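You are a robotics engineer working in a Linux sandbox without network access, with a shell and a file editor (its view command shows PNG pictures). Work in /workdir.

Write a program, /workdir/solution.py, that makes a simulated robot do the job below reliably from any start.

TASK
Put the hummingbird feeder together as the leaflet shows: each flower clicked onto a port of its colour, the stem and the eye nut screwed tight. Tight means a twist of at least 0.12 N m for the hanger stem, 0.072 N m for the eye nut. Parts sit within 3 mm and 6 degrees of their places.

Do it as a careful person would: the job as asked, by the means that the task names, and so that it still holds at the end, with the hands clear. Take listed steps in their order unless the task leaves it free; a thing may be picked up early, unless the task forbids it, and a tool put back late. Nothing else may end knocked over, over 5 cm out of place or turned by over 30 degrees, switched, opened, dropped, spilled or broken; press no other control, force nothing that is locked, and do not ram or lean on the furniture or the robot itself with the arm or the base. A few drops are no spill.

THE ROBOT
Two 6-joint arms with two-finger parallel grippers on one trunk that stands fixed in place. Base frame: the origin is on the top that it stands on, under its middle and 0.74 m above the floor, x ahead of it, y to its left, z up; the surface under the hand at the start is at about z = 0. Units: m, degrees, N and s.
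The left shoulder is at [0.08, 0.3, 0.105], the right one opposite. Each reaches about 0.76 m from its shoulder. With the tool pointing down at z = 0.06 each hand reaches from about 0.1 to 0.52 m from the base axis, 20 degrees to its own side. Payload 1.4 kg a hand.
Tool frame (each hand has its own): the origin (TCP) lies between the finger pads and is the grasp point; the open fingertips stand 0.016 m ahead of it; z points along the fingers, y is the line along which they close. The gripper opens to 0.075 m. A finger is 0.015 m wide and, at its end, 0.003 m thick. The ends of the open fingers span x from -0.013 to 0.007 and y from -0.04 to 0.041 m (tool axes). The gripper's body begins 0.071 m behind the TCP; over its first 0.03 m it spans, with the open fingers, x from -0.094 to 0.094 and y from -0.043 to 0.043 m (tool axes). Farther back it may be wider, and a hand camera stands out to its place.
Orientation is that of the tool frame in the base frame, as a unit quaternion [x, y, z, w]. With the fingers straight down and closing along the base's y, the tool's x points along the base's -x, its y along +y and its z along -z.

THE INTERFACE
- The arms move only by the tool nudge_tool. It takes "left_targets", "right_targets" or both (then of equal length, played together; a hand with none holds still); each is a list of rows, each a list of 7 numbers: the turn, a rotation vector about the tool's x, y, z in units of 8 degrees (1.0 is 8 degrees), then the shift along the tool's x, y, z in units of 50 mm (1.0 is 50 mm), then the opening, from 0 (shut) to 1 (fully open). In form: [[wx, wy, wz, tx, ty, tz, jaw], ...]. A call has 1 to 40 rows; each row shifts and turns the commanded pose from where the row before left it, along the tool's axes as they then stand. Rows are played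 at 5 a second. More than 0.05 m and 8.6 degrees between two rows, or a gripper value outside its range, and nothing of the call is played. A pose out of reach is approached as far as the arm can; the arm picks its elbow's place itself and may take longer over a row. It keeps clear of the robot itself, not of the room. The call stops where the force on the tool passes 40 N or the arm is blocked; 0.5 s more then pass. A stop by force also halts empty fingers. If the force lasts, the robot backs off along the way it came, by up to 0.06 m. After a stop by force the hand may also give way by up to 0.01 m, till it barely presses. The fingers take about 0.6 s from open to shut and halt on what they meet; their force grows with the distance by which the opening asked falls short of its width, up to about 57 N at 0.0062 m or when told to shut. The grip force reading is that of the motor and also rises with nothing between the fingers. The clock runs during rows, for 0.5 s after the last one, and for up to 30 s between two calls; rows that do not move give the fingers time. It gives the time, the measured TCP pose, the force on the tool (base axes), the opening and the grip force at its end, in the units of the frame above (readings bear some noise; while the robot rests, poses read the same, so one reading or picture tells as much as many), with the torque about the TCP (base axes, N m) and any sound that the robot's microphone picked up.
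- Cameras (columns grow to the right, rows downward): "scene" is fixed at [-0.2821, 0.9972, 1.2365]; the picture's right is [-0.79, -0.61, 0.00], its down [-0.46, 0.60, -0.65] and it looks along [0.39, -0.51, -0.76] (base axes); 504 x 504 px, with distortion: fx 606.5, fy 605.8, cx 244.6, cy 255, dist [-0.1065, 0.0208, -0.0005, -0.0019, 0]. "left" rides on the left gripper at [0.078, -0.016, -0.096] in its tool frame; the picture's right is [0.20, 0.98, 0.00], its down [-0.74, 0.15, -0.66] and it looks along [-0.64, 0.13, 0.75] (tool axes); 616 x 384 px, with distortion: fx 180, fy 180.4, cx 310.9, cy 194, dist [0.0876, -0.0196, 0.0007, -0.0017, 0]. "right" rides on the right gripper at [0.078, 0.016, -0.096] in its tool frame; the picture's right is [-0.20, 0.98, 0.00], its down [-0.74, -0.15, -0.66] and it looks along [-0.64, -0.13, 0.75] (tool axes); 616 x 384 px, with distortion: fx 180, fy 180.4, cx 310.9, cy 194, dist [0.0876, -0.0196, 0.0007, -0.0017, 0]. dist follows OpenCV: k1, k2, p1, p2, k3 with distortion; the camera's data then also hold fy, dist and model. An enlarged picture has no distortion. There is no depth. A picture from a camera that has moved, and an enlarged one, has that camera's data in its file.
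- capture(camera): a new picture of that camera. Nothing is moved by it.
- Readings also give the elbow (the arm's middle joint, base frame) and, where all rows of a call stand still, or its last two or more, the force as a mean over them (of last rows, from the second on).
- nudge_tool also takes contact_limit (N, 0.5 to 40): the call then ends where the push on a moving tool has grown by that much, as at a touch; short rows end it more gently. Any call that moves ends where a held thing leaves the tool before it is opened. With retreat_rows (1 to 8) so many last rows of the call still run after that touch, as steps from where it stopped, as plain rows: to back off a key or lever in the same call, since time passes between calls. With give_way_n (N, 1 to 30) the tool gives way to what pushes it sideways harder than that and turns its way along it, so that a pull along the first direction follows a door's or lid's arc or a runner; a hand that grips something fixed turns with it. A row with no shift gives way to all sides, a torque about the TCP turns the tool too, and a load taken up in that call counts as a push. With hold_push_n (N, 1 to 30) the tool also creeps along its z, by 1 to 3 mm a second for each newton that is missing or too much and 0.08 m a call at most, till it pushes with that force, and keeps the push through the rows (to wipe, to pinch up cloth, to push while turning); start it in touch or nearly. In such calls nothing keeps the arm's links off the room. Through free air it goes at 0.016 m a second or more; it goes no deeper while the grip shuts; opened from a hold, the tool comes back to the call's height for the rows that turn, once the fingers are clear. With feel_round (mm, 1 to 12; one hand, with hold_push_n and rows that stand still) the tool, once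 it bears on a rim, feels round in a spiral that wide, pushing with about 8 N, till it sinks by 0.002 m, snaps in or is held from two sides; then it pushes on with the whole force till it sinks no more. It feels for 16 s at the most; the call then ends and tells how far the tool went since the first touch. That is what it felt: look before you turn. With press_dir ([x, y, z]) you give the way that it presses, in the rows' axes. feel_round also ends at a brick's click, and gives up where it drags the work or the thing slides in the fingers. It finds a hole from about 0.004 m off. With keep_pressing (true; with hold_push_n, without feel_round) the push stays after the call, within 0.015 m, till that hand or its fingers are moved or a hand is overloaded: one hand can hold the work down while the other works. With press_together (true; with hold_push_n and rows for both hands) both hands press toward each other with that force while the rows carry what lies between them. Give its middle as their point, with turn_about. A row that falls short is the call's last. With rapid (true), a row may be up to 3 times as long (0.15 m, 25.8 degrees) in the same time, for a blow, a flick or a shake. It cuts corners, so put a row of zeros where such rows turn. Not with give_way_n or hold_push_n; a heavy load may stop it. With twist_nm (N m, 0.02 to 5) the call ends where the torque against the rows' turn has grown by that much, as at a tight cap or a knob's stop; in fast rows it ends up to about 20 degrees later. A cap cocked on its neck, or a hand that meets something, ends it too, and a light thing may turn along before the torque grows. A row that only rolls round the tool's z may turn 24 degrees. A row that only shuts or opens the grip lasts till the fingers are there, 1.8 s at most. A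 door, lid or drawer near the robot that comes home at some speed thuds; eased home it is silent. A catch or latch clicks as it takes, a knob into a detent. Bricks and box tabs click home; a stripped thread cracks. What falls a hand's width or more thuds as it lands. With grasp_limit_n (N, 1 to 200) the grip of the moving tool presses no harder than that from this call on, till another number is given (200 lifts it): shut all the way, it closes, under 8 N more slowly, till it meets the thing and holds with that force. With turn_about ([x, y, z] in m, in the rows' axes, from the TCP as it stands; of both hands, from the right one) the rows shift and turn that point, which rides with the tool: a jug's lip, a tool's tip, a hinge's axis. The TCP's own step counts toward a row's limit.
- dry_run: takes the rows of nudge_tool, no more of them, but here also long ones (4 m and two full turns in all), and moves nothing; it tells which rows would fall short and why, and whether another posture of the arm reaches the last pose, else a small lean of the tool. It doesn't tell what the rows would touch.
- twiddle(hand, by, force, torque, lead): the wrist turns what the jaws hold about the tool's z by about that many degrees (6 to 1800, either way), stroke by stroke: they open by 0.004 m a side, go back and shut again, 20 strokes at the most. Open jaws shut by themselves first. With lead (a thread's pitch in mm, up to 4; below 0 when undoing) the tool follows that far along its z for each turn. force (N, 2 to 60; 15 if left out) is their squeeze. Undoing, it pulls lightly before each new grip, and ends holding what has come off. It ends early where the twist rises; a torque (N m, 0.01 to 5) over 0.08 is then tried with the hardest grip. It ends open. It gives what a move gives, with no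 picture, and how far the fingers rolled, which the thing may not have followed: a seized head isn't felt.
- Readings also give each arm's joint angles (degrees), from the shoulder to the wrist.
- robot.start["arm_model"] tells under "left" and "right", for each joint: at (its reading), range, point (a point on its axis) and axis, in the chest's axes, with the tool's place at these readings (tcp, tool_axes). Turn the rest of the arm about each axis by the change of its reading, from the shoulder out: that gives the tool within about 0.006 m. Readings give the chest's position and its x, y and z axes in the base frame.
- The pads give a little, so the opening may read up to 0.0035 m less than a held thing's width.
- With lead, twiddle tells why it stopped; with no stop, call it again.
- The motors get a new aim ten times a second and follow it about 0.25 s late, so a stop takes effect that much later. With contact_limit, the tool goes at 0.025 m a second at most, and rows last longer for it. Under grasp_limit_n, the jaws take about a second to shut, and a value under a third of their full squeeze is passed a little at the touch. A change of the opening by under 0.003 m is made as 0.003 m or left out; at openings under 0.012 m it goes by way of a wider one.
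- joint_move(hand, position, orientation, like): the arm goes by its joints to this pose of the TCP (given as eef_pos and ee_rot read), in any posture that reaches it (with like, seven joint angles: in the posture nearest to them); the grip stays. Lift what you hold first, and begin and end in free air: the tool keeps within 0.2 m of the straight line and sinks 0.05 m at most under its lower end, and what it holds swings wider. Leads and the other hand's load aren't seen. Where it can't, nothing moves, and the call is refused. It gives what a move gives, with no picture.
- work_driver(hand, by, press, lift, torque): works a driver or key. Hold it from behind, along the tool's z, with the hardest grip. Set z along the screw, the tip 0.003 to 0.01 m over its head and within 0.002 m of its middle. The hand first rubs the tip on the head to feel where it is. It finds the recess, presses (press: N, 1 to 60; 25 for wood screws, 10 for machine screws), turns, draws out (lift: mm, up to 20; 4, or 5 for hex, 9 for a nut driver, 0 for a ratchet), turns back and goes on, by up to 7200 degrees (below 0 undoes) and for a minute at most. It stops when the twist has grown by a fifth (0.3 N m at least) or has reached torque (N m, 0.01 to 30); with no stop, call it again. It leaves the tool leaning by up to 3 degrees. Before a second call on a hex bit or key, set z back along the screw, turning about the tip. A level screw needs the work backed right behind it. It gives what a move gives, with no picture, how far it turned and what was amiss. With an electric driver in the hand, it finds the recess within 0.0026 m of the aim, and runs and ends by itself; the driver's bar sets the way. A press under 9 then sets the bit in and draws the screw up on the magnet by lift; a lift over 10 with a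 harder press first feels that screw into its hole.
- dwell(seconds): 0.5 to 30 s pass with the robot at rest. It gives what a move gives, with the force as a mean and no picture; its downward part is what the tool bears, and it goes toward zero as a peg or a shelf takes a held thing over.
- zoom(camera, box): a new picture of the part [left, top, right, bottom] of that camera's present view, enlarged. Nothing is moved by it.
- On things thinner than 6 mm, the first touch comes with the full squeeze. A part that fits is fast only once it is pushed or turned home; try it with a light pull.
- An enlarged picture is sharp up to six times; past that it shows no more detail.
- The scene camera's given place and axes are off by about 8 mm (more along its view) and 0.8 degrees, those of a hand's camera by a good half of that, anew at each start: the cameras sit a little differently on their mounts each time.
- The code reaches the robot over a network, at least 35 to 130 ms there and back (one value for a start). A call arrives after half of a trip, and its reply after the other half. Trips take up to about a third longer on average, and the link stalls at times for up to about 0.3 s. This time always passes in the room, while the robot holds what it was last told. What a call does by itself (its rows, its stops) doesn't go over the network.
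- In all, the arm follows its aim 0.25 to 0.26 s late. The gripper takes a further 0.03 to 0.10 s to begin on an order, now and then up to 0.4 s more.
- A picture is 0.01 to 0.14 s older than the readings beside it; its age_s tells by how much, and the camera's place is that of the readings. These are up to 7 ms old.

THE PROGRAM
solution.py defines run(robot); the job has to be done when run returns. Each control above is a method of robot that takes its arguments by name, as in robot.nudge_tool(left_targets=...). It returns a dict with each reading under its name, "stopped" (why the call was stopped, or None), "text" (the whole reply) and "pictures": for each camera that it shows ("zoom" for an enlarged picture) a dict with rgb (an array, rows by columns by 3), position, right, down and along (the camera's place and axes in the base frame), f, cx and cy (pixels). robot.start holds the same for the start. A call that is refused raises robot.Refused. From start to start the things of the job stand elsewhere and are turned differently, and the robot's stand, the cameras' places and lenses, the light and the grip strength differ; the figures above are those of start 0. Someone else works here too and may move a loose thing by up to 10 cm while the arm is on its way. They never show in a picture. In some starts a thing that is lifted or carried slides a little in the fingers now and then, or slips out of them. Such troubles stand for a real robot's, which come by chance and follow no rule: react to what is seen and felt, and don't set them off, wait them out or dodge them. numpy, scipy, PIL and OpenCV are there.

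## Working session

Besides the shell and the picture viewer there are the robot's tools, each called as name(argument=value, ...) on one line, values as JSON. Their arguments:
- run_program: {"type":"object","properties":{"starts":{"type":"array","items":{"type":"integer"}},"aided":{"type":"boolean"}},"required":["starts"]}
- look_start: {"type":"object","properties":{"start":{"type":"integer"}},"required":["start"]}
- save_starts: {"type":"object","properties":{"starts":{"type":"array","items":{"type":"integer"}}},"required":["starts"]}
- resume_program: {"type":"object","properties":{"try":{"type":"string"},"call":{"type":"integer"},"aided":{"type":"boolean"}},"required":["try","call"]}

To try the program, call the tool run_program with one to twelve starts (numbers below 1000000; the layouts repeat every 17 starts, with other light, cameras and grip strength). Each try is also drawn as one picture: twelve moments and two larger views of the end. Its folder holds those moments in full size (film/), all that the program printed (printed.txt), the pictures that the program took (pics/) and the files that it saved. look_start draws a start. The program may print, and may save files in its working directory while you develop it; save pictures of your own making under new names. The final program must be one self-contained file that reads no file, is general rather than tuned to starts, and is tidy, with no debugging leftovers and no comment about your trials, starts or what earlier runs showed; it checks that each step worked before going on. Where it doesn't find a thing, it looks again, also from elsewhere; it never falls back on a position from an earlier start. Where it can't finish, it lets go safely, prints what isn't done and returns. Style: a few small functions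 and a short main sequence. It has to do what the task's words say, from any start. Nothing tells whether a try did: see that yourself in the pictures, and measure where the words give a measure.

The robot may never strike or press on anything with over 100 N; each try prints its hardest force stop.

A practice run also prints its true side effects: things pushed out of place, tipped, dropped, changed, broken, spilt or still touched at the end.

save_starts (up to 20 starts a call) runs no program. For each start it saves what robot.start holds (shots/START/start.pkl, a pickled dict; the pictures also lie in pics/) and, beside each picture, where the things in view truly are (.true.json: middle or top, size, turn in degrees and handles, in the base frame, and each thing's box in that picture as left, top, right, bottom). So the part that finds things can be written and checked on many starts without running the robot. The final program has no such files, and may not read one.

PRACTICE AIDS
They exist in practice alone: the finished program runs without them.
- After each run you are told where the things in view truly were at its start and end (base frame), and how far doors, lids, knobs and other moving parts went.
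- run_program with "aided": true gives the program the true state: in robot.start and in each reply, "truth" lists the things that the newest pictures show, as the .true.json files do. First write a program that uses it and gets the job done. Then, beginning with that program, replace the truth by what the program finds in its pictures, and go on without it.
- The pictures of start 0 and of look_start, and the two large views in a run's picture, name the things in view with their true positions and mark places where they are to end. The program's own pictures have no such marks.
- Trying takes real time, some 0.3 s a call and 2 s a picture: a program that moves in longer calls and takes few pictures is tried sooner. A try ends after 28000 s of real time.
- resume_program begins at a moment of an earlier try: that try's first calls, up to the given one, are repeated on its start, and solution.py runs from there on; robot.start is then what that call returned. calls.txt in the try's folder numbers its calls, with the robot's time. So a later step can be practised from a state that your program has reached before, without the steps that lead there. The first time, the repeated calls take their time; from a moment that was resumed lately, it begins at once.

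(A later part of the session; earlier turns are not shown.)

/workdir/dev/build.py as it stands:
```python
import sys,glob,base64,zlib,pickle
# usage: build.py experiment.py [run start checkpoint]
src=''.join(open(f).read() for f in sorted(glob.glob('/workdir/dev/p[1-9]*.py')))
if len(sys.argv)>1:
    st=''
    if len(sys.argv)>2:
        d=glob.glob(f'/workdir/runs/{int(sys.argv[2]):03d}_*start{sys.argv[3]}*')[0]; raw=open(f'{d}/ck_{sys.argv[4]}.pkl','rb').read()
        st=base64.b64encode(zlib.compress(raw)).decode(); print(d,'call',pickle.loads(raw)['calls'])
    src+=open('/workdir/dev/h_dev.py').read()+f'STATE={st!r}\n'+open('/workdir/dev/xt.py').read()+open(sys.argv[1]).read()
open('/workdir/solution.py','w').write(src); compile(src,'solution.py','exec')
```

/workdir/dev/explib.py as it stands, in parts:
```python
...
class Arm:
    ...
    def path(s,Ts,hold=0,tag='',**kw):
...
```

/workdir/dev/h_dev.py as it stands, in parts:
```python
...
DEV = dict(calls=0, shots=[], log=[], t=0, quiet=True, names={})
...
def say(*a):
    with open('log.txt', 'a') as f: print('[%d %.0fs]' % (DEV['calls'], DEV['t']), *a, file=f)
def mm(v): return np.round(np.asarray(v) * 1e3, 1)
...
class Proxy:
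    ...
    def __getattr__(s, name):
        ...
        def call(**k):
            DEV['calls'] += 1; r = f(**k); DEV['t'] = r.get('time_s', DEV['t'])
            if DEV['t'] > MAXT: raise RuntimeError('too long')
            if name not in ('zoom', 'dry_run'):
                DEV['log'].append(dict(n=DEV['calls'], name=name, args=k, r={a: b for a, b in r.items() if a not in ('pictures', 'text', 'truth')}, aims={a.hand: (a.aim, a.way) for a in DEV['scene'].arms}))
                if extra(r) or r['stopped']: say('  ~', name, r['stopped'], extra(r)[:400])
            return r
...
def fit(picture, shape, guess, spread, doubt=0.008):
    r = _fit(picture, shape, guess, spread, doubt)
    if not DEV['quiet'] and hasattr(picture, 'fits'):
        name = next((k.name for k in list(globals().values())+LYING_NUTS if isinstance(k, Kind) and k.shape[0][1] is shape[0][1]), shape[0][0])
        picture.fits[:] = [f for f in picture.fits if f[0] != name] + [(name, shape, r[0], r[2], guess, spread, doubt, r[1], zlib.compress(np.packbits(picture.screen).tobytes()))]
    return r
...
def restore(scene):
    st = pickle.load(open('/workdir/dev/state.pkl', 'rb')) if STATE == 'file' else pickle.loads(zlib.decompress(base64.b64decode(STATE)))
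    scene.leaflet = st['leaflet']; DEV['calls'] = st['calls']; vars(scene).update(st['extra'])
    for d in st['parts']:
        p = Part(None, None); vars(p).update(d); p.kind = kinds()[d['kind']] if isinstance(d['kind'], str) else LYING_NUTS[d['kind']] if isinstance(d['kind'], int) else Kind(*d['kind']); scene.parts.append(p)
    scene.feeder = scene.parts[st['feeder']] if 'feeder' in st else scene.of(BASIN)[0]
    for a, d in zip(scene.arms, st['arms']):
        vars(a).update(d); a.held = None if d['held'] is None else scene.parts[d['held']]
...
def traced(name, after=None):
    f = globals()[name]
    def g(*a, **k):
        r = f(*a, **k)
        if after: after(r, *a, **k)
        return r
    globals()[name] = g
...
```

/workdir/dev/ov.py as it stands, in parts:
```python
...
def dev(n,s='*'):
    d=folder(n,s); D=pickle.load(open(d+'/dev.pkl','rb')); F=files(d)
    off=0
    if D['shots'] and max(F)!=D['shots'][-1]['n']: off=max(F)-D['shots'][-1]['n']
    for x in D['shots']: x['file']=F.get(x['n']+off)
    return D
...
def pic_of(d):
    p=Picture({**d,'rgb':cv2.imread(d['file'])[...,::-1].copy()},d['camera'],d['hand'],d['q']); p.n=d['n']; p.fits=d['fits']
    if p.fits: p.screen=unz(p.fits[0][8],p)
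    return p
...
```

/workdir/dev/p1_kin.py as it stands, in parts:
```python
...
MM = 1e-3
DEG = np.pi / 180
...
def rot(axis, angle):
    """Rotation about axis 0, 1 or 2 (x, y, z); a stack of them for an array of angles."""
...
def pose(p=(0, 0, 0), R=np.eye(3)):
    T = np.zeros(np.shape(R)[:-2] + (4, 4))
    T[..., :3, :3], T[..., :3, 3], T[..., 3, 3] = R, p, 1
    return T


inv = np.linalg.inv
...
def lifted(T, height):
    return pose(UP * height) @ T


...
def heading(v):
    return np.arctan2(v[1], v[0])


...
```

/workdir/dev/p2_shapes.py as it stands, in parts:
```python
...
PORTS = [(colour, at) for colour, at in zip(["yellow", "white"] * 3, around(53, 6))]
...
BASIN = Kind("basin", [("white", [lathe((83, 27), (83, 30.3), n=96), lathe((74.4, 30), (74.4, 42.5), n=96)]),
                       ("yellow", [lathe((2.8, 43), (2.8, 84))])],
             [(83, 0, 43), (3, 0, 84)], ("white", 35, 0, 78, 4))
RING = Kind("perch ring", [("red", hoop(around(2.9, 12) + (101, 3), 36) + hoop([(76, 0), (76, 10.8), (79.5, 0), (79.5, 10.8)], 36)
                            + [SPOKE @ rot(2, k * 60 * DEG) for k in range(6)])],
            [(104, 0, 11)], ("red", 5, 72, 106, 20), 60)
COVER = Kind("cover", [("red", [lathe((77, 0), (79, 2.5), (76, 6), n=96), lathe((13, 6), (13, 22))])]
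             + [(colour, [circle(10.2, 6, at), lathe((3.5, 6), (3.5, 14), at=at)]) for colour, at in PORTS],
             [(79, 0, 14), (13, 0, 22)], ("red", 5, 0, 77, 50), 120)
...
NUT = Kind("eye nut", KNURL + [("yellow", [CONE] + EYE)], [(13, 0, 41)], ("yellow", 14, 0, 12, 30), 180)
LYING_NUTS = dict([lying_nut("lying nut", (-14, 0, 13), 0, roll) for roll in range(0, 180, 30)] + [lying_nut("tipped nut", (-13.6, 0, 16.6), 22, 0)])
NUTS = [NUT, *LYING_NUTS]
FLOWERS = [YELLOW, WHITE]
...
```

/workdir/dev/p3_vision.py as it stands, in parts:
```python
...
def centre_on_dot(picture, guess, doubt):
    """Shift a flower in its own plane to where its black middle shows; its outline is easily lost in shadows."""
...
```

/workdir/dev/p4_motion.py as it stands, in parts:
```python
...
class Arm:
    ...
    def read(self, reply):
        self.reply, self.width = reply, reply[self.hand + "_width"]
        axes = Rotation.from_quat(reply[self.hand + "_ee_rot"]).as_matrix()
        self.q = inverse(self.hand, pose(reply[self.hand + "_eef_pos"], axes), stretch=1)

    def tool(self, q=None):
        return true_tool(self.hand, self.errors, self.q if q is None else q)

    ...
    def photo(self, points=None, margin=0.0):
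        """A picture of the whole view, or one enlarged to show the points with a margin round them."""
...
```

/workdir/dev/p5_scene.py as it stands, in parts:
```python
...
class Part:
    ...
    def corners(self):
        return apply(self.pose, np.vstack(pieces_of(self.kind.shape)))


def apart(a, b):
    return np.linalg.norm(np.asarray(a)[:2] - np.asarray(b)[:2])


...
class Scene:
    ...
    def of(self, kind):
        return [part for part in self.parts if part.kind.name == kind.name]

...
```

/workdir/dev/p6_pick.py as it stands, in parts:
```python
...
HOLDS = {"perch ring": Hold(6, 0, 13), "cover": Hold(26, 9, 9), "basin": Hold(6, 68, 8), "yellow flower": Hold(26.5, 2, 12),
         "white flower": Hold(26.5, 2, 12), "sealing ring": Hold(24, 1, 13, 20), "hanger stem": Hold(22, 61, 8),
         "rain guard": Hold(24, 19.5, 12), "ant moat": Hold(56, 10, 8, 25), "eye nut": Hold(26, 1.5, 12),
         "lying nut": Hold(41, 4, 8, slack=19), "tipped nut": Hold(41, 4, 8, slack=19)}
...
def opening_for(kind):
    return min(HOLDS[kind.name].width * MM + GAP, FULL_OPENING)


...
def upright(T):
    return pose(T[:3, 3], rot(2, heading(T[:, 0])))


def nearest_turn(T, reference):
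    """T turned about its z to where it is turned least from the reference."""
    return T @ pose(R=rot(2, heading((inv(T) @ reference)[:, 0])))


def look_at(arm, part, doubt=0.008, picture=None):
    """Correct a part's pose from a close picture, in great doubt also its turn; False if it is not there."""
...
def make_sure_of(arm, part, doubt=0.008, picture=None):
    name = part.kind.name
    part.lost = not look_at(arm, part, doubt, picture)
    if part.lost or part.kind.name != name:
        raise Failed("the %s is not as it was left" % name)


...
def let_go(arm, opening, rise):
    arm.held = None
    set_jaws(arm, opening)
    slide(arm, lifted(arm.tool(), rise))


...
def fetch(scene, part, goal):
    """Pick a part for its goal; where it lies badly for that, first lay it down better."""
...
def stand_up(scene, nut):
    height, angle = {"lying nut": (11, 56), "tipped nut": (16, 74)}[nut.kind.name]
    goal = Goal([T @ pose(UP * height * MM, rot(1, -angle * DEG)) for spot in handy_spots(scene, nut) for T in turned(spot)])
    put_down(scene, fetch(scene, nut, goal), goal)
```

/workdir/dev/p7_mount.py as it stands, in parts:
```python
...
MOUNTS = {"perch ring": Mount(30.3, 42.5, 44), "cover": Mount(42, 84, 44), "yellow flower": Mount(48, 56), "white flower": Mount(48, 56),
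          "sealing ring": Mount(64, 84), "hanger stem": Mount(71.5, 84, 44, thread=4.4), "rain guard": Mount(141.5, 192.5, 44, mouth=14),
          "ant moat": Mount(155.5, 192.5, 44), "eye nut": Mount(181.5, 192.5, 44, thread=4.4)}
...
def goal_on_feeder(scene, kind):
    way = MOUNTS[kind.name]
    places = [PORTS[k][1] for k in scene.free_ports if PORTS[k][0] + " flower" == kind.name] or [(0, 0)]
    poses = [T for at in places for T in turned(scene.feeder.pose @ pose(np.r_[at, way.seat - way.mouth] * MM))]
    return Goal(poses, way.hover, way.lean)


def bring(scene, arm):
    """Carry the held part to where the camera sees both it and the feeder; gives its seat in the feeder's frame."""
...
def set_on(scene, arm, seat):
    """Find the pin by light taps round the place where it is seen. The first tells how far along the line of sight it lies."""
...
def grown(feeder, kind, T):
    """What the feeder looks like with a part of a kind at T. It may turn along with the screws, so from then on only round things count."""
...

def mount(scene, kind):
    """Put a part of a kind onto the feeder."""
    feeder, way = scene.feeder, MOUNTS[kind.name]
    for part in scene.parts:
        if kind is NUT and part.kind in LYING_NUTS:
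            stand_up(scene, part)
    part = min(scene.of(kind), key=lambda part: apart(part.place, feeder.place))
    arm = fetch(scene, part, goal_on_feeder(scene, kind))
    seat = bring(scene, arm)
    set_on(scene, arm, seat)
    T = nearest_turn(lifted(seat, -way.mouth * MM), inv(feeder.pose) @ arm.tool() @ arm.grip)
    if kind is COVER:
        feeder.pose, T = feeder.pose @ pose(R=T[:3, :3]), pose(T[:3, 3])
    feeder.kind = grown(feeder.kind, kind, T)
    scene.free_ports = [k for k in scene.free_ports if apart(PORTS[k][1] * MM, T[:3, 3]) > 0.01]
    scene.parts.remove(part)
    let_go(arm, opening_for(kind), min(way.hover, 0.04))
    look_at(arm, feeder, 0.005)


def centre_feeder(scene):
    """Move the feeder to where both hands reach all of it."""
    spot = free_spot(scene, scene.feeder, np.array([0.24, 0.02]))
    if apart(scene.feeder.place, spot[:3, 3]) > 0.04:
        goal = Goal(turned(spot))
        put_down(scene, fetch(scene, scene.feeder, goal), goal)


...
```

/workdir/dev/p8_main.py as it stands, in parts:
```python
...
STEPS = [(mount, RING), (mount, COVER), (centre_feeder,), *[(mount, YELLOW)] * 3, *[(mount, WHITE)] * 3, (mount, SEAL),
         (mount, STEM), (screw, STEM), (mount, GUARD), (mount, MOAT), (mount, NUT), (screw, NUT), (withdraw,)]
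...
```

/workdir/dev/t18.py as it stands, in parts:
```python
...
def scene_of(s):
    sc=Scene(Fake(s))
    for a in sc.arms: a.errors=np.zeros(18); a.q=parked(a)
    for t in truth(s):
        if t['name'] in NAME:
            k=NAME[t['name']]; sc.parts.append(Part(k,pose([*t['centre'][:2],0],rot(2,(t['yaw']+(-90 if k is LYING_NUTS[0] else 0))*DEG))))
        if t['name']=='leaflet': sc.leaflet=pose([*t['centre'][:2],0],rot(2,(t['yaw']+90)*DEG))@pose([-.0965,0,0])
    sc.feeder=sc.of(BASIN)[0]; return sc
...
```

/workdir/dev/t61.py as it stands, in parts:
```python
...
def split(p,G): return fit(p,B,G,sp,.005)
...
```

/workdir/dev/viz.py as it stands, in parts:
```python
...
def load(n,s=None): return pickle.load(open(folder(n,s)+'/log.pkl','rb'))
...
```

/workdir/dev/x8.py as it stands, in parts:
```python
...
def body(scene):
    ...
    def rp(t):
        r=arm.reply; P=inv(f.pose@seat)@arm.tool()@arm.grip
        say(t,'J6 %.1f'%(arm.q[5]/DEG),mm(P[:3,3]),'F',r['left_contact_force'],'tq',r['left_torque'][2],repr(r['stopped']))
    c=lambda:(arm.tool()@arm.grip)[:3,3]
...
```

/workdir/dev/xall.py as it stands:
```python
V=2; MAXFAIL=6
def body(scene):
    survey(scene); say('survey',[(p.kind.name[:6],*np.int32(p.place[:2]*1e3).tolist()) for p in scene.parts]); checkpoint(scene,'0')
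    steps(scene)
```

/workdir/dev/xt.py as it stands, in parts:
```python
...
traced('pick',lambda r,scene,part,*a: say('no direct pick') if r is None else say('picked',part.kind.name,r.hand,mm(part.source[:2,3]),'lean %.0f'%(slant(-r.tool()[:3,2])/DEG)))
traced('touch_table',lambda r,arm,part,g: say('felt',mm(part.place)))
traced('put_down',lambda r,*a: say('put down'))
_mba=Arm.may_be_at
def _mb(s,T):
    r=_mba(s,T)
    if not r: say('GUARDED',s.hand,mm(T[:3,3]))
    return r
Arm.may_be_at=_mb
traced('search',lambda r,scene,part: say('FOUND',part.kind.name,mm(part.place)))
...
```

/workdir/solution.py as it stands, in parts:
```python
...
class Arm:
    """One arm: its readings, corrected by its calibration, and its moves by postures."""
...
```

```bash
cd /workdir/dev; python3 - <<'EOF'
s=open('p7_mount.py').read()
a=s.index('def mount('); b=s.index('def centre_feeder')
s=s[:a]+'''def add_to_feeder(scene, part, T):
    feeder = scene.feeder
    if part.kind is COVER:
        feeder.pose, T = feeder.pose @ pose(R=T[:3, :3]), pose(T[:3, 3])
    feeder.kind = grown(feeder.kind, part.kind, T)
    scene.free_ports = [k for k in scene.free_ports if apart(PORTS[k][1] * MM, T[:3, 3]) > 0.01]
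    scene.parts.remove(part)


def mount(scene, kind):
    """Put a part of a kind onto the feeder, and see that it stays there."""
    feeder, way = scene.feeder, MOUNTS[kind.name]
    for part in scene.parts:
        if kind is NUT and part.kind in LYING_NUTS:
            stand_up(scene, part)
    part = min(scene.of(kind), key=lambda part: apart(part.place, feeder.place))
    arm = fetch(scene, part, goal_on_feeder(scene, kind))
    seat = bring(scene, arm)
    set_on(scene, arm, seat)
    T = nearest_turn(lifted(seat, -way.mouth * MM), inv(feeder.pose) @ arm.tool() @ arm.grip)
    let_go(arm, opening_for(kind), min(way.hover, 0.04))
    part.pose = feeder.pose @ lifted(T, way.thread * MM)
    picture = arm.photo(np.vstack([part.corners(), feeder.corners()]), 0.005)
    make_sure_of(arm, part, 0.005, picture)
    add_to_feeder(scene, part, T)
    look_at(arm, feeder, 0.005, picture)


'''+s[b:]
open('p7_mount.py','w').write(s)
EOF
cat > t66.py <<'EOF'
from ov import *
import os
np.set_printoptions(precision=1,suppress=True,linewidth=220)
_f=fit; S=[]
for d in sorted(glob.glob('/workdir/runs/026_start*')):
    s=d.split('start')[1]; D=dev(26,s); out=[]; prev=BASIN.shape
    for k,step in enumerate(STEPS):
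        if not os.path.exists(d+'/ck_%d.pkl'%(k+1)): break
        st=pickle.load(open(d+'/ck_%d.pkl'%(k+1),'rb')); fd=st['parts'][st['feeder']]; shape=fd['kind'][1]
        if step[0] is mount:
            kind=step[1]; x=[x for x in D['shots'] if x['n']<=st['calls']][-1]; p=pic_of(x); way=MOUNTS[kind.name]
            at=np.zeros(3); a=0; G0=x['fits'][0][4]
            if kind in FLOWERS: at=np.vstack(shape[-1][1]).mean(0); a=heading(shape[-2][1][0].mean(0)-at)
            if kind is RING: a=heading(shape[1][1][-6].mean(0))
            if kind is NUT:
                h=[f for y in D['shots'] if y['n']<x['n'] for f in y['fits'] if f[0]=='eye nut'][-1]; a=heading((inv(G0)@h[2])[:,0])
            G=G0@pose([at[0],at[1],(way.seat-way.mouth+way.thread)*MM],rot(2,a))
            sp=(.005,.005,.005/3,.01,.01,.3); T,_,sc=fit(p,kind.shape,upright(G),sp,.005)
            if kind in FLOWERS: sc=(sc,centre_on_dot(p,upright(T),.005)[2])
            out.append('%s %s'%(kind.name[:3],np.int32(np.array(sc)*100)))
    print(s,*out)
EOF
python3 t66.py | sed 's/  */ /g'
```

```text
36 per 82 cov 99 yel [100 100] yel [100 100] yel [96 95] whi [100 100] whi [100 100] whi [ 85 100] sea 96 han 90 rai 96 ant 100 eye 100
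51 per 77 cov 99 yel [100 100] yel [100 100] yel [100 100] whi [ 98 100] whi [100 100] whi [100 100] sea 97 han 95 rai 98 ant 100 eye 99
52 per 77 cov 92 yel [100 100] yel [100 100] yel [ 99 100] whi [100 100] whi [88 95] whi [85 88] sea 98 han 87 rai 97 ant 100 eye 98
54 per 82 cov 100 yel [ 98 100] yel [100 100] yel [100 100] whi [ 98 100] whi [ 96 100] whi [100 100] sea 91 han 87 rai 97 ant 99 eye 100
55 per 76 cov 100 yel [ 98 100] yel [100 100] yel [98 88] whi [ 96 100] whi [100 100] whi [100 100] sea 91 han 8
56 per 82 cov 98 yel [100 100] yel [100 100] yel [100 88] whi [ 95 100] whi [100 100] whi [95 95] sea 90 han 87 rai 98 ant 100
57 per 79 cov 99
59 per 78 cov 99 yel [100 100] yel [100 95] yel [100 75] whi [ 98 100] whi [100 100] whi [86 95] sea 87 han 85 rai 97 ant 100 eye 99
62 per 76
64 per 78 cov 99 yel [100 100] yel [ 98 100] yel [99 95] whi [ 93 100] whi [100 95] whi [77 81] sea 100 han 91 rai 96 ant 100 eye 96
65 per 79 cov 93 yel [100 100] yel [100 100] yel [100 100] whi [ 98 100] whi [100 100]
66 per 82 cov 99 yel [100 100] yel [ 96 100] yel [ 98 100] whi [100 100] whi [ 98 100] whi [100 100] sea 100 han 96 rai 97 ant 100 eye 99
```

```bash
cd /workdir/dev; python3 - <<'EOF'
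def sub(f,a,b,n=1):
    s=open(f).read(); assert s.count(a)==n,(f,a,s.count(a)); open(f,'w').write(s.replace(a,b))
sub('h_dev.py',"name = next((k.name for k in list(globals().values())+LYING_NUTS if isinstance(k, Kind) and k.shape[0][1] is shape[0][1]), shape[0][0])",
 "name = 'basin' if shape is DEV['scene'].feeder.kind.shape else next((k.name for k in list(globals().values())+NUTS if isinstance(k, Kind) and k.shape is shape), shape[0][0])")
sub('h_dev.py',"picture.fits[:] = [f for f in picture.fits if f[0] != name] + [","if any(f[0] == name and f[3] > r[2] for f in picture.fits): return r\n        picture.fits[:] = [f for f in picture.fits if f[0] != name] + [")
sub('h_dev.py',"else LYING_NUTS[d['kind']]","else NUTS[1+d['kind']]")
sub('xt.py','''_mba=Arm.may_be_at
def _mb(s,T):
    r=_mba(s,T)
    if not r: say('GUARDED',s.hand,mm(T[:3,3]))
    return r
Arm.may_be_at=_mb''','''_mba=Arm.may_go
def _mb(s,P,*a):
    r=_mba(s,P,*a)
    if not r: say('GUARDED',s.hand,len(P),'pick' if a else 'route',np.round(P[-1]/DEG),DEV['dry'][:110])
    return r
Arm.may_go=_mb
traced('choose_grasp',lambda r,*a: r and say('grasp',r[0].hand,np.round(r[2][-1]/DEG)))
traced('tap',lambda r,*a: r is not None and say('rest %.1f'%(r*1e3)))''')
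sub('h_dev.py',"            if DEV['t'] > MAXT","            DEV['dry'] = r['text']\n            if DEV['t'] > MAXT")
sub('xt.py',"say('felt',mm(part.place))","say('felt',mm(part.place),arm.reply[arm.hand+'_contact_force'][2])")
EOF
cat t18.py | head -60
```

```text
# offline planning test on true layouts
import dv
from dv import *
NAME={'nectar basin':BASIN,'perch ring':RING,'feeder cover':COVER,'sealing ring':SEAL,'rain guard':GUARD,'ant moat':MOAT,'yellow feeding flower':YELLOW,'white feeding flower':WHITE,'hanger stem':STEM,'eye nut':LYING_NUTS[0]}
class Fake:
    def __init__(s,n): s.start=pickle.load(open(f'/workdir/shots/{n}/start.pkl','rb'))
def scene_of(s):
    sc=Scene(Fake(s))
    for a in sc.arms: a.errors=np.zeros(18); a.q=parked(a)
    for t in truth(s):
        if t['name'] in NAME:
            k=NAME[t['name']]; sc.parts.append(Part(k,pose([*t['centre'][:2],0],rot(2,(t['yaw']+(-90 if k is LYING_NUTS[0] else 0))*DEG))))
        if t['name']=='leaflet': sc.leaflet=pose([*t['centre'][:2],0],rot(2,(t['yaw']+90)*DEG))@pose([-.0965,0,0])
    sc.feeder=sc.of(BASIN)[0]; return sc
def lean(T): return np.degrees(np.arcsin(-T[2,0]))
def fpick(sc,part,goal):
    P=next(plans(sc,part,part.pose,goal),None)
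    if not P: return None
    c,a,g=P; a.held,a.grip=part,inv(g); gap=clearance(sc,a,a.joints(part.pose@g),opening_for(part.kind),ignore=[part],other_posture=parked(sc.other(a)))[0]
    out.append('%s:%s%.0f/%.0f%s'%(part.kind.name.split()[-1][:2] if 'flower' not in part.kind.name else part.kind.name[0],a.hand[0],c,lean(g),'g%.0f'%(gap*1e3) if gap<.008 else '')); return a
def fput(sc,a,goal):
    part=a.held; c,T=best_end(sc,a,part,a.grip,goal); out[-1]+='>%.0f'%lean(T@inv(a.grip)); a.held=None; part.pose=T
    if part.kind in LYING_NUTS and slant(T[:3,2])>.8: part.kind,part.pose=NUT,upright(T@NUT_LYING); part.pose[2,3]=0
def fbring(sc,a):
    c,T=best_end(sc,a,a.held,a.grip,goal_on_feeder(sc,a.held.kind)); seat=inv(sc.feeder.pose)@T@inv(a.grip)@mouth(a); a.q=a.joints(T@inv(a.grip))
    m=joint_margin([a.joints(over(sc,a,seat,mount_of(a).entry+.002))-RUN_UP,a.q])
    if m<4: out[-1]+='m%.0f'%m
    return seat
def flet(a,*_): a.held=None; a.q=parked(a)
dv.pick,dv.put_down,dv.bring,dv.set_on,dv.let_go,dv.look_at=fpick,fput,fbring,lambda *a:0,flet,lambda *a:1
if __name__=='__main__':
  for s in map(int,sys.argv[1:]):
    sc=scene_of(s); f=sc.feeder; out=[]; t0=time.time()
    for st in STEPS[:-1]:
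      try:
        if st[0] is screw:
            a,g=widest_stroke(sc,pose(apply(f.pose,UP*MOUNTS[st[1].name].seat*MM)),SCREW_HOLDS[st[1].name]); out.append('<%s%d>'%(a.hand[0],len(g)))
        elif st[0] is centre_feeder or sc.of(st[1]) or (st[1] is NUT and sc.of(LYING_NUTS[0])): st[0](sc,*st[1:])
      except Failed as e: out.append('FAILED[%s]'%e)
    print(s,'%.0fs'%(time.time()-t0),*out,flush=True)
```

```bash
cd /workdir/dev; sed -i 's/LYING_NUTS\[0\]/NUTS[1]/g; s/T@NUT_LYING/T@LYING_NUTS[part.kind]/' t18.py; cat > t67.py <<'EOF'
# kinematic mock: exercises the motion code
import dv
from dv import *
src=open('t18.py').read(); exec(src[src.index('NAME='):src.index('def lean')])
class R(Fake):
    def dry_run(s,**k):
        rows=np.array(next(iter(k.values()))); assert len(rows)<=40 and np.isfinite(rows).all()
        M[0]=max(M[0],np.linalg.norm(rows[:,:3],axis=1).sum()*8); M[1]=max(M[1],np.linalg.norm(rows[:,3:6],axis=1).sum()*.05); M[2]+=1; return {'text':''}
Fake=R; M=[0,0,0]
def fplay(moves,touching=False,push=0.,**o):
    for a,P in moves.items():
        rows=np.array(a.rows(P,push)); assert np.isfinite(rows).all() and len(rows)<=40; a.q=np.array(P[-1])
        if a.opening==0: a.width=a.want*MM
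        else: a.width=a.opening
    return {'stopped':None,'text':'snap','left_contact_force':[0,0,9],'right_contact_force':[0,0,9],'left_torque':[0,0,.3],'right_torque':[0,0,.3]}
dv.play=fplay; dv.look_at=lambda *a,**k:True; dv.look_at_held=lambda *a,**k:1; Arm.photo=lambda *a:None; dv.centre_on_pin=lambda *a:0
def tt(arm,part,g): pass
dv.touch_table=tt
_o=dv.opening_for
def of(k): Arm.want=HOLDS[k.name].width; return _o(k)
dv.opening_for=of
for s in map(int,sys.argv[1:]):
    sc=scene_of(s); t0=time.time(); out=[]
    if s==5: sc.of(NUTS[1])[0].kind=NUTS[-1]
    for st in STEPS:
        try: st[0](sc,*st[1:])
        except Failed as e: out.append('FAILED[%s]'%e)
    print(s,'%.0fs'%(time.time()-t0),M,*out,flush=True)
EOF
(python3 t67.py 0 5 11 14 &  python3 t67.py 2 4 6 15; wait)
```

```text
2 5s [np.float64(214.4880348621981), np.float64(0.8738874080892111), 37]
0 8s [np.float64(195.23836230698288), np.float64(1.0545342181553403), 43]
4 8s [np.float64(226.49130596522875), np.float64(1.2011382006610745), 75]Traceback (most recent call last):
  File "/workdir/dev/t67.py", line 26, in <module>
    try: st[0](sc,*st[1:])
         ~~~~~^^^^^^^^^^^^
  File "<string>", line 188, in mount
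ValueError: min() iterable argument is empty
Traceback (most recent call last):
  File "/workdir/dev/t67.py", line 26, in <module>
    try: st[0](sc,*st[1:])
         ~~~~~^^^^^^^^^^^^
  File "<string>", line 188, in mount
ValueError: min() iterable argument is empty
```

```bash
cd /workdir/dev; sed -i 's/        try: st\[0\](sc,\*st\[1:\])/        if st[0] is mount and not sc.of(st[1]) and not (st[1] is NUT and any(p.kind in NUTS for p in sc.parts)): continue\n        try: st[0](sc,*st[1:])/' t67.py; sed -i 's/if s==5: sc.of(NUTS\[1\])\[0\].kind=NUTS\[-1\]/for p in sc.of(NUTS[1]): p.kind=NUTS[-1]/' t67.py; (python3 t67.py 5 11 14 0 &  python3 t67.py 6 15 2 4; wait)
```

```text
5 7s [np.float64(165.26236473826333), np.float64(1.0652125384698585), 35]
6 7s [np.float64(182.83426176347245), np.float64(0.9596399032161287), 39]
11 6s [np.float64(198.20756901537257), np.float64(1.0652125384698585), 72]
15 6s [np.float64(290.4394997100112), np.float64(0.9919791461424193), 76]
14 7s [np.float64(328.78370045982314), np.float64(1.1599308376768798), 109]
2 7s [np.float64(290.4394997100112), np.float64(0.9919791461424193), 115]
0 7s [np.float64(328.78370045982314), np.float64(1.1599308376768798), 152]
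4 7s [np.float64(290.4394997100112), np.float64(1.2011382006610745), 153]
```

```bash
cd /workdir/dev; python3 build.py xall.py
```

```text
(no output)
```

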